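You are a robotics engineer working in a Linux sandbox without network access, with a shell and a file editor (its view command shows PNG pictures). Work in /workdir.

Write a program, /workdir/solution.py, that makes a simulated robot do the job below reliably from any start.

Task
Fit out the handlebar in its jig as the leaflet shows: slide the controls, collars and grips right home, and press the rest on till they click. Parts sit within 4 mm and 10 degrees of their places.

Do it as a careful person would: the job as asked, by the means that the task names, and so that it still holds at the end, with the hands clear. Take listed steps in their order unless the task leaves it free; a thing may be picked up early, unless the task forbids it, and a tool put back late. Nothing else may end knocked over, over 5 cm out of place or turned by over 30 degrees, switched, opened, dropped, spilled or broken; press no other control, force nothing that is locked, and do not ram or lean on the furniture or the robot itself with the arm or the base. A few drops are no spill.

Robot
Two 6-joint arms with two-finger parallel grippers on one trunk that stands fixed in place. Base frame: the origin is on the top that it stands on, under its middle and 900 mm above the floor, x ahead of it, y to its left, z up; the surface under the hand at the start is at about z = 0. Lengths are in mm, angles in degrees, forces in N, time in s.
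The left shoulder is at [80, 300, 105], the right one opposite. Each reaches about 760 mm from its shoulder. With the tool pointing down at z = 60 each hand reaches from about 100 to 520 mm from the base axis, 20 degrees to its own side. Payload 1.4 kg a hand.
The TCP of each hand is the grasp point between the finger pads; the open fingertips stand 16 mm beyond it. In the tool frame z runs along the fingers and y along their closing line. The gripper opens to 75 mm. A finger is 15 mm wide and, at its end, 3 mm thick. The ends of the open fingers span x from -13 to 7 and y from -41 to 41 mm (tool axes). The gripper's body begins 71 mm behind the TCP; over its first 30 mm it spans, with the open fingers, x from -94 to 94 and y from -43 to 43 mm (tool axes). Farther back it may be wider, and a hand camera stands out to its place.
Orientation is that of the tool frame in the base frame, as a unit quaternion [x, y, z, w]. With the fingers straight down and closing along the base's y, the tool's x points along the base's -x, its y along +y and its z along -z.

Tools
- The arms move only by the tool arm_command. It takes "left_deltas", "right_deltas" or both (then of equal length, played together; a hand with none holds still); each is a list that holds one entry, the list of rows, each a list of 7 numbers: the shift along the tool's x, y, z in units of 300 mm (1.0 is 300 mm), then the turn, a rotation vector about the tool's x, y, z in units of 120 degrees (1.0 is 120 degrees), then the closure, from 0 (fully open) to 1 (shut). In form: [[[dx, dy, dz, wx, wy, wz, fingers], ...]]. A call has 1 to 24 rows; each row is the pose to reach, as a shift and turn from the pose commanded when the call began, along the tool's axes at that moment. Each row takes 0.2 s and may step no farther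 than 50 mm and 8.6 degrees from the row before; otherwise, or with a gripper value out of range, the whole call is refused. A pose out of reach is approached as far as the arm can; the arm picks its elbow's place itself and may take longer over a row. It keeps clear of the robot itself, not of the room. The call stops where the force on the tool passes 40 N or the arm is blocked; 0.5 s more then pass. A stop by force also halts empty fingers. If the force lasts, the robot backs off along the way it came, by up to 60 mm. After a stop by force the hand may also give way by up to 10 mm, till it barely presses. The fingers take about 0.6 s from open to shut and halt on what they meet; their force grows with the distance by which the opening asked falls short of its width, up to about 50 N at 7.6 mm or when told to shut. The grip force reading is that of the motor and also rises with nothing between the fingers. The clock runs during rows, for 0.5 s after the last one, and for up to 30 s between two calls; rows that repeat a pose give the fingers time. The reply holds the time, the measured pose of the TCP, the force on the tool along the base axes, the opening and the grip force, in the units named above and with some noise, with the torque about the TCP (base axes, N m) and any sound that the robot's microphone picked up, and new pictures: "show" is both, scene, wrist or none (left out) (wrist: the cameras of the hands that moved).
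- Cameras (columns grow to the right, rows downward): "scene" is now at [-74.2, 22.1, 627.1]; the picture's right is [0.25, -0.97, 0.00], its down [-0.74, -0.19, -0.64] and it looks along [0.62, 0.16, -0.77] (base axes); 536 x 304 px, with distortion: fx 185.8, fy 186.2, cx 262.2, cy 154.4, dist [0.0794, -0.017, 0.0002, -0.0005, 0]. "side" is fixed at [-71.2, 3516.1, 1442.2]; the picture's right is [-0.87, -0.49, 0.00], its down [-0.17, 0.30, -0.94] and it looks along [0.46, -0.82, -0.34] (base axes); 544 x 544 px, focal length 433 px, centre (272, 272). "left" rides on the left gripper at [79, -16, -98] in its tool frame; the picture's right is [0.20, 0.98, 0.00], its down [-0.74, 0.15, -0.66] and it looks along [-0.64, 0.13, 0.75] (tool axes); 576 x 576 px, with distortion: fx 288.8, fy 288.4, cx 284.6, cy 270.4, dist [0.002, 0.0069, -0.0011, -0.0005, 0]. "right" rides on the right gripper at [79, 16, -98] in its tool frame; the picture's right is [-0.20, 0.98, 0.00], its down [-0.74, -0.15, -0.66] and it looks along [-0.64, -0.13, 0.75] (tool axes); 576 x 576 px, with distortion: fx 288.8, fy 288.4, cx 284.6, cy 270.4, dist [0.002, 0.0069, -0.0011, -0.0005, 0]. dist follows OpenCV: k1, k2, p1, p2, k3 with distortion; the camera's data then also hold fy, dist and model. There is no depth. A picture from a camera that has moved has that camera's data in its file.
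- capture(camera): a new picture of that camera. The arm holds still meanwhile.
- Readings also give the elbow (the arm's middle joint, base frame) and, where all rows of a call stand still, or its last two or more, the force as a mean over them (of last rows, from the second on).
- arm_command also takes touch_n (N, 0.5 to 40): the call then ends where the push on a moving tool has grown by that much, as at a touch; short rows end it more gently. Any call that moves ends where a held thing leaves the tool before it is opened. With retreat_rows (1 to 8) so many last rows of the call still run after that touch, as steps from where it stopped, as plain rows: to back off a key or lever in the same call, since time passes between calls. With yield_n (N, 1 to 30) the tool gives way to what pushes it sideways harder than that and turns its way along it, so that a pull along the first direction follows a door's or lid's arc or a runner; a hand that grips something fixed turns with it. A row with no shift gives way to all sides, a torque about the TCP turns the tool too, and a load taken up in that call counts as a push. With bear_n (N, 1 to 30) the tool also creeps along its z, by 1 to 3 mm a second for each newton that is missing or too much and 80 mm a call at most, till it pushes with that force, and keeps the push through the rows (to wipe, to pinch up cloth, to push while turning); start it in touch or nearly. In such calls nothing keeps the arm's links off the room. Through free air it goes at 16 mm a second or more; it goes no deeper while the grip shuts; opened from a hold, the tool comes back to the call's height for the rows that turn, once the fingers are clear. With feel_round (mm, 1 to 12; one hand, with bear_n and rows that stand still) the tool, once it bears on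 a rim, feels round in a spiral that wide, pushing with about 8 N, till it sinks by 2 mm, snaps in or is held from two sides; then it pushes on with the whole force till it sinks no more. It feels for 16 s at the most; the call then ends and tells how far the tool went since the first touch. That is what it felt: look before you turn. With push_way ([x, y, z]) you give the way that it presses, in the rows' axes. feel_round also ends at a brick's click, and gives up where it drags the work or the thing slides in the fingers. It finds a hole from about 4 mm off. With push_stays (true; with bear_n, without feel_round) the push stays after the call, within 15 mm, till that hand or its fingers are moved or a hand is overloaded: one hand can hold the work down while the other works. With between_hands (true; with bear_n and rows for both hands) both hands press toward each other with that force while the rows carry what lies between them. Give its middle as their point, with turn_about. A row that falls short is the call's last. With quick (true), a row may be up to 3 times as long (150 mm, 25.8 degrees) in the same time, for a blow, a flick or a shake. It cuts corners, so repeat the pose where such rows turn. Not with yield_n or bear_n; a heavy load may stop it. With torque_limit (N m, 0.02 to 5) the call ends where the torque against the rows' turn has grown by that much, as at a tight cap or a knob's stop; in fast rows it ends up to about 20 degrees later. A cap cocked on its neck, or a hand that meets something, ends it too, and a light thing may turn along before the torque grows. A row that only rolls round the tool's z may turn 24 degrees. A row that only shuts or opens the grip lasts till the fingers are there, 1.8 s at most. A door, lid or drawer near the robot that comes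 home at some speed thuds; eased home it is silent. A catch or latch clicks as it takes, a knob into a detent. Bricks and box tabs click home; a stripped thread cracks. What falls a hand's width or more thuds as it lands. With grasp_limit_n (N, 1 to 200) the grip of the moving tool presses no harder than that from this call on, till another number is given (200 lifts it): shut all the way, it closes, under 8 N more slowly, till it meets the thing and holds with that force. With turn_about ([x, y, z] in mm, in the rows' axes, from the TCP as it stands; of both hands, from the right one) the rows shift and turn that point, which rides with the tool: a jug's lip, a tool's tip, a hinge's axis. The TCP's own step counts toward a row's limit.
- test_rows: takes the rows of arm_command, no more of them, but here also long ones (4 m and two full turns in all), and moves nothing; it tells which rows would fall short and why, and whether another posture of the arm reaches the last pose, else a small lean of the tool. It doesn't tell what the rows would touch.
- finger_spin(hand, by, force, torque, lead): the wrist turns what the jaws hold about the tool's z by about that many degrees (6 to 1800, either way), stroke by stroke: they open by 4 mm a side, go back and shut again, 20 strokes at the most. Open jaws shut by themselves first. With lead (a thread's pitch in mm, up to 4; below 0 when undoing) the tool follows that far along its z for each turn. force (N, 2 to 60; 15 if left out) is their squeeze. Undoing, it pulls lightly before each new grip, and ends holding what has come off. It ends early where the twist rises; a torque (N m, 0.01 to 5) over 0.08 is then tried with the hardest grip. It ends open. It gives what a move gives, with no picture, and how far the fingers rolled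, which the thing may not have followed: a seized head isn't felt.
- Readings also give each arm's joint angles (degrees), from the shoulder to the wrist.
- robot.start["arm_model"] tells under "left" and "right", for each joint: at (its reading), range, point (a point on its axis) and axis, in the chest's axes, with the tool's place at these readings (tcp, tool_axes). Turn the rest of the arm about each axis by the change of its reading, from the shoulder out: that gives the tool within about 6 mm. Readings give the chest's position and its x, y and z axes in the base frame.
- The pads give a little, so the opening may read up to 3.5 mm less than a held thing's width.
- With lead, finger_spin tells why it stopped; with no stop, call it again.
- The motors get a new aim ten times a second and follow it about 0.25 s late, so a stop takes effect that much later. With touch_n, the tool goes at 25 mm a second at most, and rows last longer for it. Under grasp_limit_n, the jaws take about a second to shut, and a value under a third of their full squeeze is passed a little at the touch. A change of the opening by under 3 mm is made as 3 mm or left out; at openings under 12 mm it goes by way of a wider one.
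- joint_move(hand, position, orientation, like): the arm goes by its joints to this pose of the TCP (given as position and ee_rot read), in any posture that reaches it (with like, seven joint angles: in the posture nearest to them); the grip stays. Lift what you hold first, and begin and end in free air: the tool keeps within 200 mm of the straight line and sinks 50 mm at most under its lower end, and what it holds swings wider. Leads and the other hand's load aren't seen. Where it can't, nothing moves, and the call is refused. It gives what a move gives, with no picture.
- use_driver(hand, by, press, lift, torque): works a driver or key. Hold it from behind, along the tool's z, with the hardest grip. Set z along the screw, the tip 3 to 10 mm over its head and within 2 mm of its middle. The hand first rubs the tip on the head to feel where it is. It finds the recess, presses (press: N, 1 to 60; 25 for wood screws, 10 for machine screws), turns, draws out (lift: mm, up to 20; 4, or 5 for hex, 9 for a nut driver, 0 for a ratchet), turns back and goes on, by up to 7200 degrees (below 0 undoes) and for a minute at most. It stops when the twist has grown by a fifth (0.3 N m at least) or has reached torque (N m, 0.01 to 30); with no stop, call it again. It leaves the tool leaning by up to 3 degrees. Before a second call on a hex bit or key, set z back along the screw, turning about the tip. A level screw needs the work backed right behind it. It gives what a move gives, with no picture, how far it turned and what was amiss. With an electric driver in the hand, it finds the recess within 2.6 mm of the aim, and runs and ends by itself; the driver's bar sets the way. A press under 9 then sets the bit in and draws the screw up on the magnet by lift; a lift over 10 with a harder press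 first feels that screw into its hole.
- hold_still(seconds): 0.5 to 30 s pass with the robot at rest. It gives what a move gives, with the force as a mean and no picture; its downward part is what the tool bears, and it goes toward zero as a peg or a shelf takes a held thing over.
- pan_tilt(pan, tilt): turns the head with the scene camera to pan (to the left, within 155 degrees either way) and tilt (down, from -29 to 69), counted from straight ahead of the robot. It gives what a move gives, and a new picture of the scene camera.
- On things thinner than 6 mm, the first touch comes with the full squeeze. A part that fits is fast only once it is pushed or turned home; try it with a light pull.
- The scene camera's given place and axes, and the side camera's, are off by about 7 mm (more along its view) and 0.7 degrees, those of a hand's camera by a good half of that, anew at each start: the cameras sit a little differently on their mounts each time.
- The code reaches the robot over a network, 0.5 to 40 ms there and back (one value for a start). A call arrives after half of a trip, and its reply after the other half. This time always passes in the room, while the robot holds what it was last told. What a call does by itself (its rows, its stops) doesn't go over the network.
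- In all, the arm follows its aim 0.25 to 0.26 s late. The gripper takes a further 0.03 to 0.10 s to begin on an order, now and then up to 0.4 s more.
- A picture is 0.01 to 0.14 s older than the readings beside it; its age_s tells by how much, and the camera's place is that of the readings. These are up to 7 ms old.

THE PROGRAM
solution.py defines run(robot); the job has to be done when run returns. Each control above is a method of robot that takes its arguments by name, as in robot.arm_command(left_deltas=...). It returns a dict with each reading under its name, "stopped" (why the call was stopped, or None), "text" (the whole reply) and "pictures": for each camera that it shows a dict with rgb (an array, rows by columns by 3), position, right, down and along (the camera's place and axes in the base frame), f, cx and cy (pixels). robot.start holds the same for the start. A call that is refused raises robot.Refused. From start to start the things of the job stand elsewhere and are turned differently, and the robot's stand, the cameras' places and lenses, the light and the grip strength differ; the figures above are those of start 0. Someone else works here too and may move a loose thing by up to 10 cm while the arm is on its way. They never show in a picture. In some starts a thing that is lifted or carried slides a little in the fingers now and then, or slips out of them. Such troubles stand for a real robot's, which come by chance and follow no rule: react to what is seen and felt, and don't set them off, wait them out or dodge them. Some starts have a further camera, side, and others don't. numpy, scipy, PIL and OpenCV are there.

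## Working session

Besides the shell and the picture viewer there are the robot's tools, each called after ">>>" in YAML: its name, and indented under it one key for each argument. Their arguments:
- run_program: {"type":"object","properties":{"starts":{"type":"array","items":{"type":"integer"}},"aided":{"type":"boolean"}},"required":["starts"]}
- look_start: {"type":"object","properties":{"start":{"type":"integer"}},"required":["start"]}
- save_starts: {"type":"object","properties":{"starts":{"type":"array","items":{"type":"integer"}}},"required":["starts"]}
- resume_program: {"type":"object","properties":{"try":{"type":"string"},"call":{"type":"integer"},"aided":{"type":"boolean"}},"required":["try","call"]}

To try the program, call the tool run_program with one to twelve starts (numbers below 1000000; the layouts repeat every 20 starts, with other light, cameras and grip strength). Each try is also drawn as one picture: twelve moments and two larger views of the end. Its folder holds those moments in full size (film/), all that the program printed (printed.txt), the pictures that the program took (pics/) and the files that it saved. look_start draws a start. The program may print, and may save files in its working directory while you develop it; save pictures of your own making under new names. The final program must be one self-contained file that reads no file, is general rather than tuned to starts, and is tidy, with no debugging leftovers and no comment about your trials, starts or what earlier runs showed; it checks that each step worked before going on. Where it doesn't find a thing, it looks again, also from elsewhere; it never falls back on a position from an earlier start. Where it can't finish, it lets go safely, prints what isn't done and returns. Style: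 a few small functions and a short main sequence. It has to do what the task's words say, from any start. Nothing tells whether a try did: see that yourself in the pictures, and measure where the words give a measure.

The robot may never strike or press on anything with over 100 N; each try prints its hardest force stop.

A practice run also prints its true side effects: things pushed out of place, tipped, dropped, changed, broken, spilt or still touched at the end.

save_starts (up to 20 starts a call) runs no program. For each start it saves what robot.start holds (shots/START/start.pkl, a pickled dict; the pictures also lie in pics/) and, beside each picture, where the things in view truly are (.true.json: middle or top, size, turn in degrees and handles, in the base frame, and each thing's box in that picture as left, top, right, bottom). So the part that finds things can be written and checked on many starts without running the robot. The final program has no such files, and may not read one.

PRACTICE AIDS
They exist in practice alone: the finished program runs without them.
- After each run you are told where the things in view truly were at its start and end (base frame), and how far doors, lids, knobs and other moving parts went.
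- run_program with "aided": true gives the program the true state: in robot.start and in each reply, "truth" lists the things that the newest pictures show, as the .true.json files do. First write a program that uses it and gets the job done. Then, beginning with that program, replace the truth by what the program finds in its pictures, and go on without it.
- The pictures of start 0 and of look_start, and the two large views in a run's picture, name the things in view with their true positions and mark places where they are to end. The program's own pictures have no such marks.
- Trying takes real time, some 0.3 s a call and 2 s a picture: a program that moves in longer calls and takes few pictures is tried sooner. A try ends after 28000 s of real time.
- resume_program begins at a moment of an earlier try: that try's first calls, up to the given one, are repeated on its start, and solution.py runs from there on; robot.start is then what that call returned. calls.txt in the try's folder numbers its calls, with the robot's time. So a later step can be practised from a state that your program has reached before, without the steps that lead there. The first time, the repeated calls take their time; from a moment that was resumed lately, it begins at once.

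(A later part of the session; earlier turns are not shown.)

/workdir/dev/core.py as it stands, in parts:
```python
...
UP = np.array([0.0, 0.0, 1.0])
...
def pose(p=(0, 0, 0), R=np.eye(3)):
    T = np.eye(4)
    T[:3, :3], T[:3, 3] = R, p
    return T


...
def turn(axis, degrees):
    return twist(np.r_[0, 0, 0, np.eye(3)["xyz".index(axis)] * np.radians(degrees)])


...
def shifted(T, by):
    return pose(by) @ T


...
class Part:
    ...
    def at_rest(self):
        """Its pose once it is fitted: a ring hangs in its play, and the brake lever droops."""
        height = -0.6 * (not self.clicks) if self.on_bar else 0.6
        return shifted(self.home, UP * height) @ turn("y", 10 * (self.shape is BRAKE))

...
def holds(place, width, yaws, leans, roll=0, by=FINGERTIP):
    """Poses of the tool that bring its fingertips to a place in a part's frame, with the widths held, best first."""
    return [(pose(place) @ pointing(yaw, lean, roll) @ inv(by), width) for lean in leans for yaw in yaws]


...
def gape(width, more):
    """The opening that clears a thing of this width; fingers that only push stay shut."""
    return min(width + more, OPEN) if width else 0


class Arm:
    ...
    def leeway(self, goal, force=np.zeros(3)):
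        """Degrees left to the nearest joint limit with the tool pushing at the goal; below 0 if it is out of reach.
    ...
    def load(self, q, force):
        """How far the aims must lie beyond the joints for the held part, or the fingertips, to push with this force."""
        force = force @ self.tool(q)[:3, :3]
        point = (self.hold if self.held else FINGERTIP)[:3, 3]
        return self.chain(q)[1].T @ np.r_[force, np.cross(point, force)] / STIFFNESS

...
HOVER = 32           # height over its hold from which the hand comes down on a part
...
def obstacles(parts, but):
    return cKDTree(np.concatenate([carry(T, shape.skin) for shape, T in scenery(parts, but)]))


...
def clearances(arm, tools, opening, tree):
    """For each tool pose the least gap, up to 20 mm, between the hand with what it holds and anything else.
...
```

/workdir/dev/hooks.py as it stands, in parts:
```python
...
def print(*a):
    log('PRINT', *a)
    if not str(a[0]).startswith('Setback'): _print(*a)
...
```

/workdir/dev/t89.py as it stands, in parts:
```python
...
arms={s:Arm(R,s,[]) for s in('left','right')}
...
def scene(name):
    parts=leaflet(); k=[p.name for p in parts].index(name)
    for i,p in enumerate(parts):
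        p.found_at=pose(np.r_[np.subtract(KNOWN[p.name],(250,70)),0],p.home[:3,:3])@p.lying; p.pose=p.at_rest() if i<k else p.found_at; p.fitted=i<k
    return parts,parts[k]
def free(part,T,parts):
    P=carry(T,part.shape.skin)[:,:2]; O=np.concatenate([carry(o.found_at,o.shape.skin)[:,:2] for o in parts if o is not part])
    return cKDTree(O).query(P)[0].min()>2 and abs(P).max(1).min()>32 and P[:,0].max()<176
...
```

```bash
cd /workdir; cat dev/t81.py; cat dev/t89.py; cat dev/t91.py; cat dev/hooks.py
```

```text
import sys,pickle,numpy as np
np.set_printoptions(precision=1,suppress=True,linewidth=200)
run,side,lo,hi=sys.argv[1],sys.argv[2],int(sys.argv[3]),int(sys.argv[4])
rec=pickle.load(open(f'/workdir/runs/{run}/rec.pkl','rb'))['rec']
exec(open('/workdir/dev/core.py').read())
class R: start=pickle.load(open('/workdir/shots/0/start.pkl','rb'))
arm=Arm(R,side,[])
for i in range(lo,hi+1):
    n,k,r=rec[i-1]; rows=k.get(side+'_deltas',[[]])[0]
    if not rows or k.get('show'): continue
    a0,sag=r['aims'][side]; q=np.array(r[side+'_joint angles'])[JOINTS]
    # last aim from the rows
    goal=arm.chain(a0)[0]@twist(np.array(rows[-1][:6])*np.repeat([300,np.radians(120)],3)); a=np.radians(q)
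    for _ in range(30):
        T,J=arm.chain(a); a=a+np.linalg.solve(J,between(T,goal))*0.7
    print(i,len(rows),'q',q,'aim-q',np.degrees(a)-q,'sag',np.degrees(sag),'p',np.array(r[side+'_position']).round(),'F',r[side+'_force'],(r['stopped'] or '')[:20], 'reach' in r['text'] or '')
# map of the best hold's gaps for a moved loose part:  t89.py name half
import pickle,sys; ARGS=sys.argv[1:]; exec(open('/workdir/dev/core.py').read()); np.set_printoptions(precision=0,suppress=True,linewidth=200)
exec('KNOWN'+open('/workdir/dev/hooks.py').read().split('\nKNOWN')[1].split('\nmain')[0])
class R: start=pickle.load(open('/workdir/shots/0/start.pkl','rb'))
arms={s:Arm(R,s,[]) for s in('left','right')}
for a in arms.values(): a.base=pose((-250,-70,TABLE))
def scene(name):
    parts=leaflet(); k=[p.name for p in parts].index(name)
    for i,p in enumerate(parts):
        p.found_at=pose(np.r_[np.subtract(KNOWN[p.name],(250,70)),0],p.home[:3,:3])@p.lying; p.pose=p.at_rest() if i<k else p.found_at; p.fitted=i<k
    return parts,parts[k]
def free(part,T,parts):
    P=carry(T,part.shape.skin)[:,:2]; O=np.concatenate([carry(o.found_at,o.shape.skin)[:,:2] for o in parts if o is not part])
    return cKDTree(O).query(P)[0].min()>2 and abs(P).max(1).min()>32 and P[:,0].max()<176
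def gap(arm,T,op,tree):
    g=min(arm.leeway(T),arm.leeway(shifted(T,UP*HOVER)))-2
    return min(g,clearances(arm,[T,shifted(T,UP*HOVER)],op,tree).min()) if g>0 else 0
if __name__=='__main__' and ARGS:
    parts,part=scene(ARGS[0]); tree=obstacles(parts,part); c=part.found_at[:3,3]
    print('    ',' '.join('%4d'%(c[1]+dy) for dy in range(100,-101,-20)))
    for dx in range(40,-101,-14):
        row=[]
        for dy in range(100,-101,-20):
            T=shifted(part.found_at,(dx,dy,0))
            if np.hypot(dx,dy)>103 or not free(part,T,parts): row.append('   .'); continue
            g=[(gap(a,T@h,gape(w,12),tree),s) for s,a in arms.items() for h,w in part.holds[::1+part.round*2]]; b=max(g); row.append('%3d%s'%(max(b[0],0),b[1][0]))
        print('%4d'%(c[0]+dx),' '.join(row),flush=True)
# chain of plans for a moved part: t91.py name "x,y" ...
import sys,time; A=sys.argv[1:]; sys.argv=['x']; exec(open('/workdir/dev/t89.py').read())
for xy in A[1:]:
    parts,part=scene(A[0]); x,y=eval(xy); part.pose=pose((x,y,0))@part.lying; s=xy; t0=time.time()
    for _ in range(5):
        (m,rank,goal),side=max(((plan_hold(a,part,parts),sd) for sd,a in arms.items()),key=lambda p:p[0][0])
        if not m: s+=' NONE'; break
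        h,w=part.choices()[rank]; T=part.pose@h
        s+=' | %s m%.3f w%d yaw%d z%s'%(side[0],m,w,np.degrees(np.arctan2(-T[0,1],T[1,1])),np.round(-T[:2,2]*60))+(' home' if goal is part.home else ' tip%s ->%s'%((h@FINGERTIP)[:2,3],goal[:2,3]))
        if goal is part.home: break
        part.pose=goal
    print(s,'t%.0f'%(time.time()-t0),flush=True)


# ================= dev hooks
import pickle, time, traceback
np.set_printoptions(precision=1, suppress=True, linewidth=220)
LOG = open('log.txt', 'w'); REC = []; FITS = []; CALL = [0]; LAST = {'r': {}}; ARMS = {}; TRUTH = {}
_print = print
def log(*a): _print(f'[{CALL[0]}]', *a, file=LOG, flush=True)
SHAPES = {id(v): k for k, v in list(globals().items()) if isinstance(v, Shape)}; SHAPES.update({id(v): k for k, v in FINGERS.items()})
class Spy:
    def __init__(s, robot): s.robot, s.start, s.Refused = robot, robot.start, robot.Refused
    def __getattr__(s, name):
        def call(**kw):
            CALL[0] += 1
            t = time.time(); r = getattr(s.robot, name)(**kw); LAST['r'] = r; r['wall'] = (t, time.time())
            r['aims'] = {k: (a.aim.copy(), a.sag.copy()) for k, a in ARMS.items()}
            REC.append((name, kw, {k: ({c: {a: b for a, b in p.items() if a != 'rgb'} for c, p in v.items()} if k == 'pictures' else v) for k, v in r.items()}))
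            extra = [l for l in r['text'].split('\n') if l.strip() and not l.startswith(('time', 'left_', 'right_', 'chest', 'head pan', 'left joints', 'right joints', 'stops so far'))]
            if extra or name != 'arm_command': log('TEXT', name[:5], ' | '.join(extra)[:130], 'F', r['left_force'], r['right_force'])
            if CALL[0] % 100 == 0: dump()
            return r
        return call
_init = Arm.__init__
def init(s, robot, side, parts): _init(s, robot, side, parts); ARMS[side] = s
Arm.__init__ = init
_fit = Picture.fit
def fit_(s, group, guess, spread, others):
    out = _fit(s, group, guess, spread, others); nm = lambda g: [(SHAPES.get(id(a), 'GRIP'), T) for a, T in g]
    if not LAST.get('finding'): FITS.append(dict(call=CALL[0], group=nm(group), guess=guess, spread=spread, others=nm(others), out=out))
    return out
Picture.fit = fit_
def v6(T):
    v = between(np.eye(4), T); return np.r_[v[:3], np.degrees(v[3:])]
def truth(part):
    key = part.name.split()[-1]
    c = [t for t in LAST['r'].get('truth') or [] if key in t['name'] and (key not in ('grip', 'display') or t['name'].split()[-1] == key)]
    c.sort(key=lambda t: norm(np.array(t['centre']) - [250, 70, 94] - part.pose[:3, 3]))
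    if not c: return ''
    sk = carry(part.pose, part.shape.skin); mid = (sk.min(0) + sk.max(0)) / 2
    return f"true-est {np.array(c[0]['centre']) - [250, 70, 94] - mid} yaw {c[0]['yaw']} tilt {c[0]['tilt']}"
def tell(arm, part, tag):
    qs = ' '.join(('j' if f['group'][0][0] == 'JIG' else '') + '%d' % (100 * f['out'][2]) for f in FITS[-5:] if f['call'] == CALL[0])
    rel = np.r_[part.pose[:3, 3] - part.home[:3, 3], v6(pose(R=part.pose[:3, :3] @ part.home[:3, :3].T))[3:]]
    log(f"{tag} {part.name} q {qs} rel", rel, 'tcp', carry(inv(part.pose), arm.tool()[:3, 3]), 'f', arm.force, 'op', arm.opening, truth(part))
def wrap(name, after=None, before=None):
    f = globals()[name]
    def g(*a, **k):
        if before: before(*a, **k)
        try: out = f(*a, **k)
        except Setback as e: log('SETBACK in', name, e); raise
        if after: after(out, *a, **k)
        return out
    globals()[name] = g
wrap('see_held', lambda out, arm, *a: tell(arm, arm.held, 'held'))
wrap('see_part', lambda out, arm, part, *a: tell(arm, part, 'seen' if out else 'UNSEEN'))
def found(out, part, *a):
    LAST['finding'] = False
    if not out: return log('MISSING', part.name)
    e = min((part.pose[:2, 3] - np.subtract(v, (250, 70)) for k, v in KNOWN.items() if k == part.name or 'signal' in k and 'signal' in part.name), key=norm)
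    log('found', part.name, e, round((heading(part.pose) - heading(part.home) + 180) % 360 - 180))
wrap('find', found, lambda *a: LAST.update(finding=True))
def planned(out, arm, part, parts):
    if not LAST.pop('reach', 0) or not out[0]: return
    hold, w = part.choices()[out[1]]
    log('PLAN', part.name, arm.side, 't', LAST['r'].get('time'), 'lean', round(np.degrees(np.arccos(-hold[2, 2]))), 'yaw', [round(np.degrees(np.arctan2(-T[0, 1], T[1, 1]))) for T in (part.pose @ hold, out[2] @ hold)], w, 'merit %.2f' % out[0], '' if out[2] is part.home else 'RELAY %s -> %s tip %s'%(part.pose[:2,3],out[2][:2,3],(hold@FINGERTIP)[:2,3]))
wrap('plan_hold', planned); wrap('reach_for', None, lambda *a: LAST.update(reach=1))
def tried(c, part, view):
    miss, ray = part.pose[:3, 3] - part.before_home(1.3)[:3, 3], unit(part.pose[:3, 3] - view.camera[:3, 3]); side = unit(np.cross(ray, UP))
    if not part.on_bar: log('TRY', part.name, '|', 0, int(c), part.tries, part.heard, '%.1f %.1f %.1f' % (miss @ ray, miss @ side, miss @ np.cross(side, ray)), '| [0. 0.]', truth(part), 'z', part.pose[2, 3].round(1))
wrap('has_caught', tried)
for _n in ('pick', 'thread', 'slide', 'press', 'let_go', 'insert', 'recover', 'survey', 'park', 'inspect', 'put_away', 'back_up', 'straighten', 'lay_down', 'drag'):
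    if _n in globals(): wrap(_n, None, None if _n == 'park' else lambda *a, _n=_n: log('>>', _n))
def print(*a):
    log('PRINT', *a)
    if not str(a[0]).startswith('Setback'): _print(*a)
def dump():
    pickle.dump(dict(rec=REC, fits=FITS), open('rec.pkl', 'wb'))
KNOWN = {'light switch': (386, 102), 'bell': (378, 212), 'throttle': (320, -200), 'brake lever': (290, 292), 'right collar': (240, -204), 'left collar': (240, 308), 'right grip': (382, -254),
         'left grip': (382, 358), 'right end cap': (240, -252), 'left end cap': (240, 356), 'display': (378, 158), 'cover': (308, -276), 'key': (360, -174), 'lamp': (379, 267), 'right signal': (336, -142), 'left signal': (388, -142)}
main = globals().get('run')
def run(robot):
    t0 = time.process_time()
    try: experiment(Spy(robot))
    except Exception: log(traceback.format_exc()); _print(traceback.format_exc()[-200:])
    log('END cpu', time.process_time() - t0, 'time', LAST['r'].get('time')); dump()
def which(robot): return int(round(robot.start['left_position'][2] * 10 + robot.start['right_position'][2] * 10))
```

```bash
cd /workdir; export OMP_NUM_THREADS=1 OPENBLAS_NUM_THREADS=1; python dev/t81.py 024_start85 left 25 34; python dev/t81.py 024_start90 left 25 34;  python dev/t81.py 024_start92 left 27 36; python - <<'E'
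import pickle,numpy as np
rec=pickle.load(open('/workdir/runs/024_start90/rec.pkl','rb'))['rec']
for i in range(27,35):
    n,k,r=rec[i-1]; print(i,n,r['left_position'],r['left_force'],[(t['name'],t['centre']) for t in r.get('truth') or [] if 'display' in t['name']])
E
```

```text
25 20 q [ 18.9  14.9  97.9  71.2  68.8 -98.8] aim-q [ 0.3  0.9  0.5 -0.5 -0.9 -1.1] sag [ 0.   0.  -0.  -0.1  0.   0. ] p [362. 176.  76.] F [0.5, 0.0, 1.1]  
27 9 q [ 18.6  16.8 102.9  64.9  68.5 -99.3] aim-q [-0.1  1.2  0.5 -0.5 -1.  -1. ] sag [ 0.   0.  -0.  -0.1  0.  -0. ] p [362. 176.  44.] F [-0.5, -0.9, 1.6]  
29 9 q [ 18.6  16.9 103.1  64.8  68.5 -99.6] aim-q [ 0.   2.3  2.  -2.1 -0.3 -1. ] sag [ 0.   0.  -0.  -0.1  0.  -0. ] p [362. 177.  42.] F [-1.1, -0.2, 9.5]  
30 19 q [ 21.4   8.5 115.4  62.   68.1 -96.5] aim-q [ 0.4  0.1  0.8  0.5 -1.   0.6] sag [ 0.   0.  -0.  -0.1  0.  -0. ] p [309. 180.  36.] F [0.7, 0.0, 0.6]  
32 3 q [ 21.3   8.5 115.4  61.9  68.1 -96.6] aim-q [ 0.1  0.  -0.   0.1  0.   0.1] sag [ 0.   0.  -0.  -0.1  0.  -0. ] p [310. 180.  36.] F [0.4, 0.6, 0.4]  
33 10 q [ 20.4   6.9 108.2  71.3  68.2 -97.7] aim-q [-0.5 -1.2 -0.8  0.6  0.8 -0.8] sag [ 0.   0.  -0.  -0.1  0.  -0. ] p [313. 183.  74.] F [0.6, -1.5, -2.2]  
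25 24 q [ 19.5   9.4 104.7  63.3  87.3 107.7] aim-q [ 0.3  1.1  0.6 -0.9  0.9  0.8] sag [ 0.1 -0.1  0.1 -0.3 -0.1  0. ] p [360. 142.  82.] F [-0.2, 0.0, 0.8]  
27 9 q [ 19.2  11.7 110.1  55.8  87.  107.1] aim-q [-0.2  1.1  0.3 -0.3 -0.9 -0.9] sag [ 0.1 -0.1  0.1 -0.3 -0.1  0. ] p [361. 141.  48.] F [-1.0, 0.0, 0.5]  
29 10 q [ 19.1  12.1 110.3  55.7  87.  106.9] aim-q [-0.3  1.9  1.8 -1.3  0.1 -0.7] sag [ 0.1 -0.1  0.1 -0.3 -0.1  0. ] p [360. 142.  46.] F [-0.4, 0.3, 8.0]  
30 23 q [ 16.2   0.5 125.9  55.9  87.2 103.6] aim-q [-0.3 -1.   0.7 -0.2  0.8 -0.7] sag [ 0.1 -0.1  0.1 -0.3 -0.1  0. ] p [291. 180.  33.] F [2.6, -1.4, -0.9]  
32 3 q [ 16.3   0.6 126.   56.   87.1 103.6] aim-q [-0.1 -0.1 -0.1 -0.1  0.1  0. ] sag [ 0.1 -0.1  0.1 -0.3 -0.1  0. ] p [290. 179.  33.] F [-0.3, 0.6, 0.4]  
33 10 q [ 16.2  -1.8 119.4  65.2  87.  103.5] aim-q [-0.2 -1.  -1.3  0.8  0.  -0.6] sag [ 0.1 -0.1  0.1 -0.3 -0.1  0. ] p [291. 180.  70.] F [-0.6, -0.8, -1.9]  
27 5 q [ 18.3  15.2  98.8  69.8  88.  107.9] aim-q [ 0.3  1.1 -1.3  0.7 -0.7 -0.8] sag [ 0.1  0.  -0.3 -0.1 -0.1 -0.1] p [363. 149.  76.] F [-3.7, 1.8, -1.1]  
28 11 q [ 18.1  17.2 103.9  62.6  88.3 107.8] aim-q [-0.2  0.7  0.7 -0.6  0.6 -0.1] sag [ 0.1  0.  -0.3 -0.1 -0.1 -0.1] p [366. 151.  43.] F [0.1, -0.8, 1.6]  
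30 6 q [ 18.   16.6 104.7  61.9  88.  107.4] aim-q [-0.3 -1.2  0.5 -0.4 -0.6 -0.6] sag [ 0.1  0.  -0.3 -0.1 -0.1 -0.1] p [365. 151.  43.] F [3.0, -1.7, 0.6]  
32 16 q [ 18.   16.7 105.1  61.9  88.1 107.4] aim-q [-0.3  2.1  1.7 -1.3 -0.   1. ] sag [ 0.1  0.  -0.3 -0.1 -0.1 -0.1] p [362. 152.  40.] F [-0.5, 0.9, 8.1]  
33 22 q [ 15.    6.5 120.1  61.4  88.3 103.9] aim-q [-0.4 -1.1  1.1 -0.6  0.5 -0.5] sag [ 0.1  0.  -0.3 -0.1 -0.1 -0.1] p [298. 187.  31.] F [2.2, -1.4, 0.7]  
35 3 q [ 15.1   6.5 120.1  61.5  88.2 104. ] aim-q [-0.1 -0.  -0.  -0.1  0.1 -0.1] sag [ 0.1  0.  -0.3 -0.1 -0.1 -0.1] p [298. 186.  31.] F [-0.1, -0.6, 0.0]  
36 10 q [ 15.    4.5 113.2  70.6  88.2 103.5] aim-q [-0.2 -1.4 -1.1  0.8  0.  -0.4] sag [ 0.1  0.  -0.3 -0.1 -0.1 -0.1] p [299. 186.  69.] F [-0.4, 0.2, -1.5]  
27 arm_command [360.6, 141.4, 47.9] [-1.0, 0.0, 0.5] [('speed display', [378.0, 158.0, 19.0]), ('display cover', [308.0, -276.0, 21.0])]
28 arm_command [360.6, 141.4, 47.8] [-0.4, -0.2, 1.6] [('speed display', [378.0, 158.0, 19.0]), ('display cover', [308.0, -276.0, 21.0])]
29 arm_command [360.1, 142.4, 45.6] [-0.4, 0.3, 8.0] [('speed display', [378.0, 158.0, 19.0]), ('display cover', [308.0, -276.0, 21.0])]
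30 arm_command [291.2, 179.8, 33.4] [2.6, -1.4, -0.9] [('speed display', [377.0, 159.0, 19.0]), ('display cover', [308.0, -276.0, 21.0])]
31 joint_move [290.5, 179.1, 33.2] [0.2, 0.3, -0.5] [('speed display', [377.0, 159.0, 19.0]), ('display cover', [308.0, -276.0, 21.0])]
32 arm_command [290.5, 179.1, 33.2] [-0.3, 0.6, 0.4] [('speed display', [377.0, 159.0, 19.0]), ('display cover', [308.0, -276.0, 21.0])]
33 arm_command [290.7, 179.7, 70.3] [-0.6, -0.8, -1.9] [('speed display', [377.0, 159.0, 19.0]), ('display cover', [308.0, -276.0, 21.0])]
34 arm_command [290.8, 179.7, 70.4] [-0.4, -0.5, -2.2] [('speed display', [377.0, 159.0, 19.0]), ('display cover', [308.0, -276.0, 21.0])]
```

```bash
cd /workdir; export OMP_NUM_THREADS=1 OPENBLAS_NUM_THREADS=1; python dev/rp.py /tmp/a.png 1 3 024_start90:28 :34 024_start85:28 
```

```text
(no output)
```

```bash
cd /workdir; export OMP_NUM_THREADS=1 OPENBLAS_NUM_THREADS=1; cat dev/t49.py; for r in 017 020 022 023; do python dev/t49.py $r; done 2>&1 | cut -c1-200 | head -40
```

```text
# jumps of resting parts between consecutive truths (someone moved them)
import pickle,glob,sys,numpy as np
S={'bell':[(374,212,42)],'brake':[(309,340,33)],'switch':[(381,102,35)],'throttle':[(310,-200,33)],'collar':[(240,308,28),(240,-204,28)],'grip':[(382,358,28),(382,-254,28)],'cap':[(240,356,28),(240,-252,28)],'display':[(378,158,19)],'cover':[(308,-276,21)],'key':[(360,-174,20)],'lamp':[(379,267,32)],'signal':[(336,-142,24),(388,-142,24)]}
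for d in sorted(sum([glob.glob(f'/workdir/runs/{a}*/rec.pkl') for a in sys.argv[1:]],[])):
    rec=pickle.load(open(d,'rb'))['rec']; seen={}
    for i,(n,k,r) in enumerate(rec):
        for t in r.get('truth') or []:
            key=[s for s in S if s in t['name']]
            if not key: continue
            key=key[-1] if 'cover' not in t['name'] else 'cover'
            c=np.array(t['centre']); p=min(S[key],key=lambda p:np.linalg.norm(c-p)); 
            if abs(c[2]-p[2])<8 and np.linalg.norm(c-p)>12 and (key,p) not in seen: seen[key,p]=f'{i+1}:{key}{c.astype(int)} y{t["yaw"]:.0f} t{t["tilt"]}'
    print(d.split('/')[3],len(rec),' | '.join(list(seen.values())[:4]),len(seen))
017_start32 1021 1:grip[240 308  28] y162 t90 | 1:grip[ 240 -204   28] y-5 t90 | 1020:signal[ 358 -153   24] y-84 t1 3
017_start34 646 1:grip[240 308  28] y162 t90 | 1:grip[ 240 -204   28] y-5 t90 2
017_start39 819 1:grip[240 308  28] y162 t90 | 1:grip[ 240 -204   28] y-5 t90 | 453:cover[ 307 -246   21] y-91 t0 | 715:cap[252 333  23] y98 t163 4
017_start40 606 1:grip[240 308  28] y162 t90 | 1:grip[ 240 -204   28] y-5 t90 2
017_start44 707 1:grip[240 308  28] y162 t90 | 3:grip[ 240 -204   28] y-5 t90 | 683:signal[355 129  23] y-26 t49 3
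017_start45 877 1:grip[240 308  28] y162 t90 | 1:grip[ 240 -204   28] y-5 t90 2
017_start46 404 1:grip[240 308  28] y162 t90 | 1:grip[ 240 -204   28] y-5 t90 | 313:display[321 178  19] y-89 t0 3
017_start47 177 1:grip[240 308  28] y162 t90 | 3:grip[ 240 -204   28] y-5 t90 2
017_start48 669 1:grip[240 308  28] y162 t90 | 1:grip[ 240 -204   28] y-5 t90 2
017_start49 661 1:grip[240 308  28] y162 t90 | 3:grip[ 240 -204   28] y-5 t90 2
017_start50 745 1:grip[240 308  28] y162 t90 | 1:grip[ 240 -204   28] y-5 t90 | 450:cap[234 343  28] y4 t90 | 450:display[369 144  20] y-91 t0 10
017_start51 678 1:grip[240 308  28] y162 t90 | 1:grip[ 240 -204   28] y-5 t90 2
020_start39 438 1:grip[240 308  28] y162 t90 | 1:grip[ 240 -204   28] y-5 t90 | 33:display[307 137  19] y-82 t0 | 399:cap[233 317  28] y1 t90 10
020_start46 555 1:grip[240 308  28] y162 t90 | 1:grip[ 240 -204   28] y-5 t90 2
020_start47 539 1:grip[240 308  28] y162 t90 | 3:grip[ 240 -204   28] y-5 t90 2
020_start50 685 1:grip[240 308  28] y162 t90 | 1:grip[ 240 -204   28] y-5 t90 2
020_start64 617 1:grip[240 308  28] y162 t90 | 1:grip[ 240 -204   28] y-5 t90 2
020_start65 562 1:grip[240 308  28] y162 t90 | 3:grip[ 240 -204   28] y-5 t90 2
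020_start66 557 1:grip[240 308  28] y162 t90 | 1:grip[ 240 -204   28] y-5 t90 2
020_start67 1165 1:grip[240 308  28] y162 t90 | 1:grip[ 240 -204   28] y-5 t90 2
020_start68 554 1:grip[240 308  28] y162 t90 | 3:grip[ 240 -204   28] y-5 t90 2
020_start69 540 1:grip[240 308  28] y162 t90 | 1:grip[ 240 -204   28] y-5 t90 2
020_start70 393 1:grip[240 308  28] y162 t90 | 1:grip[ 240 -204   28] y-5 t90 2
020_start71 599 1:grip[240 308  28] y162 t90 | 1:grip[ 240 -204   28] y-5 t90 2
022_start72 570 1:grip[240 308  28] y162 t90 | 3:grip[ 240 -204   28] y-5 t90 2
022_start73 642 1:grip[240 308  28] y162 t90 | 1:grip[ 240 -204   28] y-5 t90 | 274:cover[ 327 -252   21] y-92 t0 3
022_start74 285 1:grip[240 308  28] y162 t90 | 1:grip[ 240 -204   28] y-5 t90 2
022_start75 597 1:grip[240 308  28] y162 t90 | 1:grip[ 240 -204   28] y-5 t90 2
022_start76 555 1:grip[240 308  28] y162 t90 | 1:grip[ 240 -204   28] y-5 t90 2
022_start77 802 1:grip[240 308  28] y162 t90 | 3:grip[ 240 -204   28] y-5 t90 | 588:lamp[380 174  32] y-88 t0 | 588:signal[ 325 -233   24] y-115 t146 5
022_start78 613 1:grip[240 308  28] y162 t90 | 1:grip[ 240 -204   28] y-5 t90 2
022_start79 568 1:grip[240 308  28] y162 t90 | 1:grip[ 240 -204   28] y-5 t90 2
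022_start80 605 1:grip[240 308  28] y162 t90 | 3:grip[ 240 -204   28] y-5 t90 2
022_start81 562 1:grip[240 308  28] y162 t90 | 1:grip[ 240 -204   28] y-5 t90 2
022_start82 620 1:grip[240 308  28] y162 t90 | 3:grip[ 240 -204   28] y-5 t90 2
022_start83 416 1:grip[240 308  28] y162 t90 | 1:grip[ 240 -204   28] y-5 t90 | 363:display[367 145  20] y-91 t1 | 363:cover[ 287 -287   24] y-91 t1 8
023_start84 590 1:grip[240 308  28] y162 t90 | 3:grip[ 240 -204   28] y-5 t90 2
023_start85 605 1:grip[240 308  28] y162 t90 | 1:grip[ 240 -204   28] y-5 t90 2
023_start86 545 1:grip[240 308  28] y162 t90 | 1:grip[ 240 -204   28] y-5 t90 | 44:display[329 145  19] y-92 t0 3
023_start87 587 1:grip[240 308  28] y162 t90 | 1:grip[ 240 -204   28] y-5 t90 2
```

```bash
cd /workdir; export OMP_NUM_THREADS=1 OPENBLAS_NUM_THREADS=1; cat > dev/t92.py <<'E'
# hold map with makeshift holds, n parts fitted:  t92.py name n
import sys; A=sys.argv[1:]; sys.argv=['x']; exec(open('/workdir/dev/t89.py').read())
parts,part=scene(A[0]); n=int(A[1])
for i,p in enumerate(parts): p.fitted=i<n; p.pose=p.at_rest() if i<n else p.found_at
tree=obstacles(parts,part); c=part.found_at[:3,3]; x,y,_=part.shape.skin.max(0); LE=(0,15,30,-15,45)
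H=[h for s in ((0,.55,-.55) if not part.round else (0,)) for roll in (0,8,-8) for h in holds((0,s*y,7),2*x,[-90,90] if not part.round else range(-120,121,30),LE,roll)+(holds((s*x,0,7),2*y,[0],LE,roll) if not part.round else [])]
print('    ',' '.join('%4d'%(c[1]+dy) for dy in range(100,-101,-20)))
for dx in range(42,-101,-14):
    row=[]
    for dy in range(100,-101,-20):
        T=shifted(part.found_at,(dx,dy,0))
        if np.hypot(dx,dy)>103 or not free(part,T,parts): row.append('   .'); continue
        b=(0,'-')
        for s,a in arms.items():
            if s=='left' and T[1,3]<-100: continue
            for h,w in H:
                if b[0]>=4.5: break
                g=clearances(a,[T@h,shifted(T@h,UP*HOVER)],gape(w,12),tree).min()
                if g>b[0]: b=max(b,(min(g,a.leeway(T@h)-2,a.leeway(shifted(T@h,UP*HOVER))-2),s))
        row.append('%3d%s'%(max(b[0],0),b[1][0]))
    print('%4d'%(c[0]+dx),' '.join(row),flush=True)
E
(python dev/t92.py display 1 > /tmp/d1; python dev/t92.py key 1 > /tmp/k1;python dev/t92.py key 12 > /tmp/k12) & (python dev/t92.py display 3 > /tmp/d3; python dev/t92.py display 10 > /tmp/d10); wait; tail -n 20 /tmp/d1 /tmp/d3 /tmp/d10 /tmp/k1 /tmp/k12
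```

```text
==> /tmp/d1 <==
      188  168  148  128  108   88   68   48   28    8  -12
 170    .    .    .    .    .    .    .    .    .    .    .
 156    .    .    .    .    .    .    .    .    .    .    .
 142    .    .    .    .    .   3l   3l    .    .    .   0-
 128    .    .    .    .    .   4l   4l    .    .    .   0r
 114    .    .    .    .    .   6l   4l    .    .    .   0r
 100    .    .    .    .    .   3l   5l    .    .    .    .
  86    .    .    .    .   4l   4l   5l    .    .    .    .
  72    .   6l   5l   7l   4l   3l   2l   0l   0l   0l    .
  58    .    .   7l   7l   4l   0l   0l   0l   0-    .    .
  44    .    .    .   7l   4l   0l   0l    .    .    .    .
  30    .    .    .    .   3l   0l   0-    .    .    .    .

==> /tmp/d3 <==
      188  168  148  128  108   88   68   48   28    8  -12
 170    .    .    .    .    .    .    .    .    .    .    .
 156    .    .    .    .    .    .    .    .    .    .    .
 142    .    .    .    .    .   3l   3l    .    .    .   0-
 128    .    .    .    .    .   4l   4l    .    .    .   0r
 114    .    .    .    .    .   7l   4l    .    .    .   0r
 100    .    .    .    .    .   7l   5l    .    .    .    .
  86    .    .    .    .   7l   6l   5l    .    .    .    .
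  72    .   7l   7l   7l   4l   3l   2l   1l   0l   0l    .
  58    .    .   7l   7l   4l   0l   0l   0l   0-    .    .
  44    .    .    .   7l   4l   0l   0l    .    .    .    .
  30    .    .    .    .   3l   0l   0-    .    .    .    .

==> /tmp/d10 <==
      188  168  148  128  108   88   68   48   28    8  -12
 170    .    .    .    .    .    .    .    .    .    .    .
 156    .    .    .    .    .    .    .    .    .    .    .
 142    .    .    .    .    .   3l   3l    .    .    .   0-
 128    .    .    .    .    .   4l   4l    .    .    .   0r
 114    .    .    .    .    .   5l   4l    .    .    .   0r
 100    .    .    .    .    .   3l   2l    .    .    .    .
  86    .    .    .    .   4l   0l   0l    .    .    .    .
  72    .   7l   7l   7l   4l   0l   0l   0l   0l   0l    .
  58    .    .   7l   7l   3l   0l   0l   0l   0-    .    .
  44    .    .    .   4l   2l   0l   0-    .    .    .    .
  30    .    .    .    .   0l   0-   0-    .    .    .    .

==> /tmp/k1 <==
     -144 -164 -184 -204 -224 -244 -264 -284 -304 -324 -344
 152    .   6r   5r    .    .   4r   4r    .    .    .    .
 138    .   8r   8r    .    .   4r   5r    .    .    .    .
 124   5r   8r   8r    .    .   5r   5r    .    .    .    .
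 110   5r   8r   8r   4r   4r   6r   5r    .    .    .    .
  96   8r   8r   8r    .    .   6r   5r   3r   4r    .    .
  82    .   8r   6r    .    .   4r    .    .   5r    .    .
  68    .   7r   7r   3r   5r   4r    .    .   5r    .    .
  54    .   8r   8r   5r   6r   4r    .    .   5r    .    .
  40    .    .   8r   8r   8r   3r    .    .   5r    .    .
  26    .    .    .   5r   8r   7r    .   5r    .    .    .
  12    .    .    .    .   4r   7r    .    .    .    .    .

==> /tmp/k12 <==
     -144 -164 -184 -204 -224 -244 -264 -284 -304 -324 -344
 152    .   6r   5r    .    .   4r   7r    .    .    .    .
 138    .   8r   8r    .    .   4r   7r    .    .    .    .
 124   5r   8r   8r    .    .   6r   8r    .    .    .    .
 110   5r   8r   8r   4r   4r   8r   8r    .    .    .    .
  96   8r   8r   8r    .    .   8r   8r   8r   8r    .    .
  82    .   8r   6r    .    .   8r    .    .   8r    .    .
  68    .   8r   6r   3r   5r   8r    .    .   8r    .    .
  54    .   8r   7r   5r   6r   7r    .    .   8r    .    .
  40    .    .   8r   5r   8r   6r    .    .   8r    .    .
  26    .    .    .   7r   7r   5r    .   8r    .    .    .
  12    .    .    .    .   7r   8r    .    .    .    .    .
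```

```bash
cd /workdir; export OMP_NUM_THREADS=1 OPENBLAS_NUM_THREADS=1; cat > dev/t93.py <<'E'
# hold map near the jig with makeshift holds; prints the best hold's kind:  t93.py n
import sys; A=sys.argv[1:]; sys.argv=['x']; exec(open('/workdir/dev/t89.py').read())
parts,part=scene('display'); n=int(A[0])
for i,p in enumerate(parts): p.fitted=i<n; p.pose=p.at_rest() if i<n else p.found_at
tree=obstacles(parts,part); c=part.found_at[:3,3]; x,y,_=part.shape.skin.max(0)
H=[((k,s,roll,le,yaw),holds((0,s*y,8) if k else (s*x,0,8),2*(x if k else y),[yaw],[le],roll)[0]) for s in (0,.85) for roll in (0,10,-10) for le in (0,15,30,45,-15,-30) for k,yaws in ((1,(-90,90)),(0,(0,180))) for yaw in yaws]
H+=[((k,s,roll,le,yaw),holds((0,s*y,8) if k else (s*x,0,8),2*(x if k else y),[yaw],[le],roll)[0]) for s in (-.85,) for roll in (0,10,-10) for le in (0,15,30,45,-15,-30) for k,yaws in ((1,(-90,90)),(0,(0,180))) for yaw in yaws]
for X,Y in [(86,88),(86,68),(79,75),(72,88),(72,68),(72,48),(72,28),(72,8),(58,88),(58,68),(58,48),(44,88),(44,68),(30,108),(30,88)]:
    T=pose((X,Y,0))@turn('z',0)@part.lying; out=[]
    for s,a in arms.items():
        for tag,(h,w) in H:
            g=clearances(a,[T@h,shifted(T@h,UP*HOVER)],gape(w,12),tree).min()
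            if g>1: out.append((round(min(g,a.leeway(T@h)-2,a.leeway(shifted(T@h,UP*HOVER))-2),1),s[0],tag))
    out=sorted([o for o in out if o[0]>1],reverse=True); print(X,Y,len(out),[(float(o[0]),*o[1:]) for o in out[:4]],flush=True)
E
python dev/t93.py 3 > /tmp/d3 & python dev/t93.py 10 > /tmp/d10; wait; cat /tmp/d3; echo; cat /tmp/d10
```

```text
86 88 19 [(8.4, 'l', (1, 0.85, 0, 0, 90)), (7.3, 'l', (1, 0.85, 0, 30, -90)), (6.8, 'l', (1, 0.85, 0, -15, 90)), (6.8, 'l', (1, 0, 0, -15, 90))]
86 68 12 [(6.8, 'l', (1, 0.85, 0, -15, 90)), (6.8, 'l', (1, 0, 0, -15, 90)), (6.0, 'l', (1, 0.85, 0, 0, 90)), (5.2, 'l', (1, -0.85, 0, -30, 90))]
79 75 11 [(5.7, 'l', (1, 0.85, 0, 0, 90)), (4.5, 'l', (1, 0, 0, -15, 90)), (4.4, 'l', (1, 0.85, 0, -15, 90)), (2.6, 'l', (1, 0.85, 10, 0, 90))]
72 88 10 [(3.4, 'l', (1, 0.85, -10, 15, -90)), (2.6, 'l', (1, 0.85, 10, 0, 90)), (2.6, 'l', (1, 0, 10, 0, 90)), (2.6, 'l', (1, -0.85, 10, 0, 90))]
72 68 5 [(2.6, 'l', (1, 0.85, 10, 0, 90)), (2.6, 'l', (1, 0, 10, 0, 90)), (2.0, 'l', (1, 0.85, -10, 30, -90)), (1.3, 'l', (1, 0.85, 10, -15, 90))]
72 48 2 [(2.6, 'l', (1, 0.85, 10, 0, 90)), (1.3, 'l', (1, 0.85, 10, -15, 90))]
72 28 0 []
72 8 0 []
58 88 1 [(2.6, 'l', (1, 0.85, 10, 0, 90))]
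58 68 0 []
58 48 0 []
44 88 0 []
44 68 0 []
30 108 6 [(3.9, 'l', (0, 0.85, -10, 0, 0)), (3.1, 'l', (0, 0, -10, 0, 0)), (2.9, 'l', (0, 0, -10, -15, 0)), (1.2, 'l', (0, 0.85, -10, 15, 0))]
30 88 0 []

86 88 0 []
86 68 0 []
79 75 0 []
72 88 0 []
72 68 0 []
72 48 0 []
72 28 0 []
72 8 0 []
58 88 0 []
58 68 0 []
58 48 0 []
44 88 0 []
44 68 0 []
30 108 0 []
30 88 0 []
```

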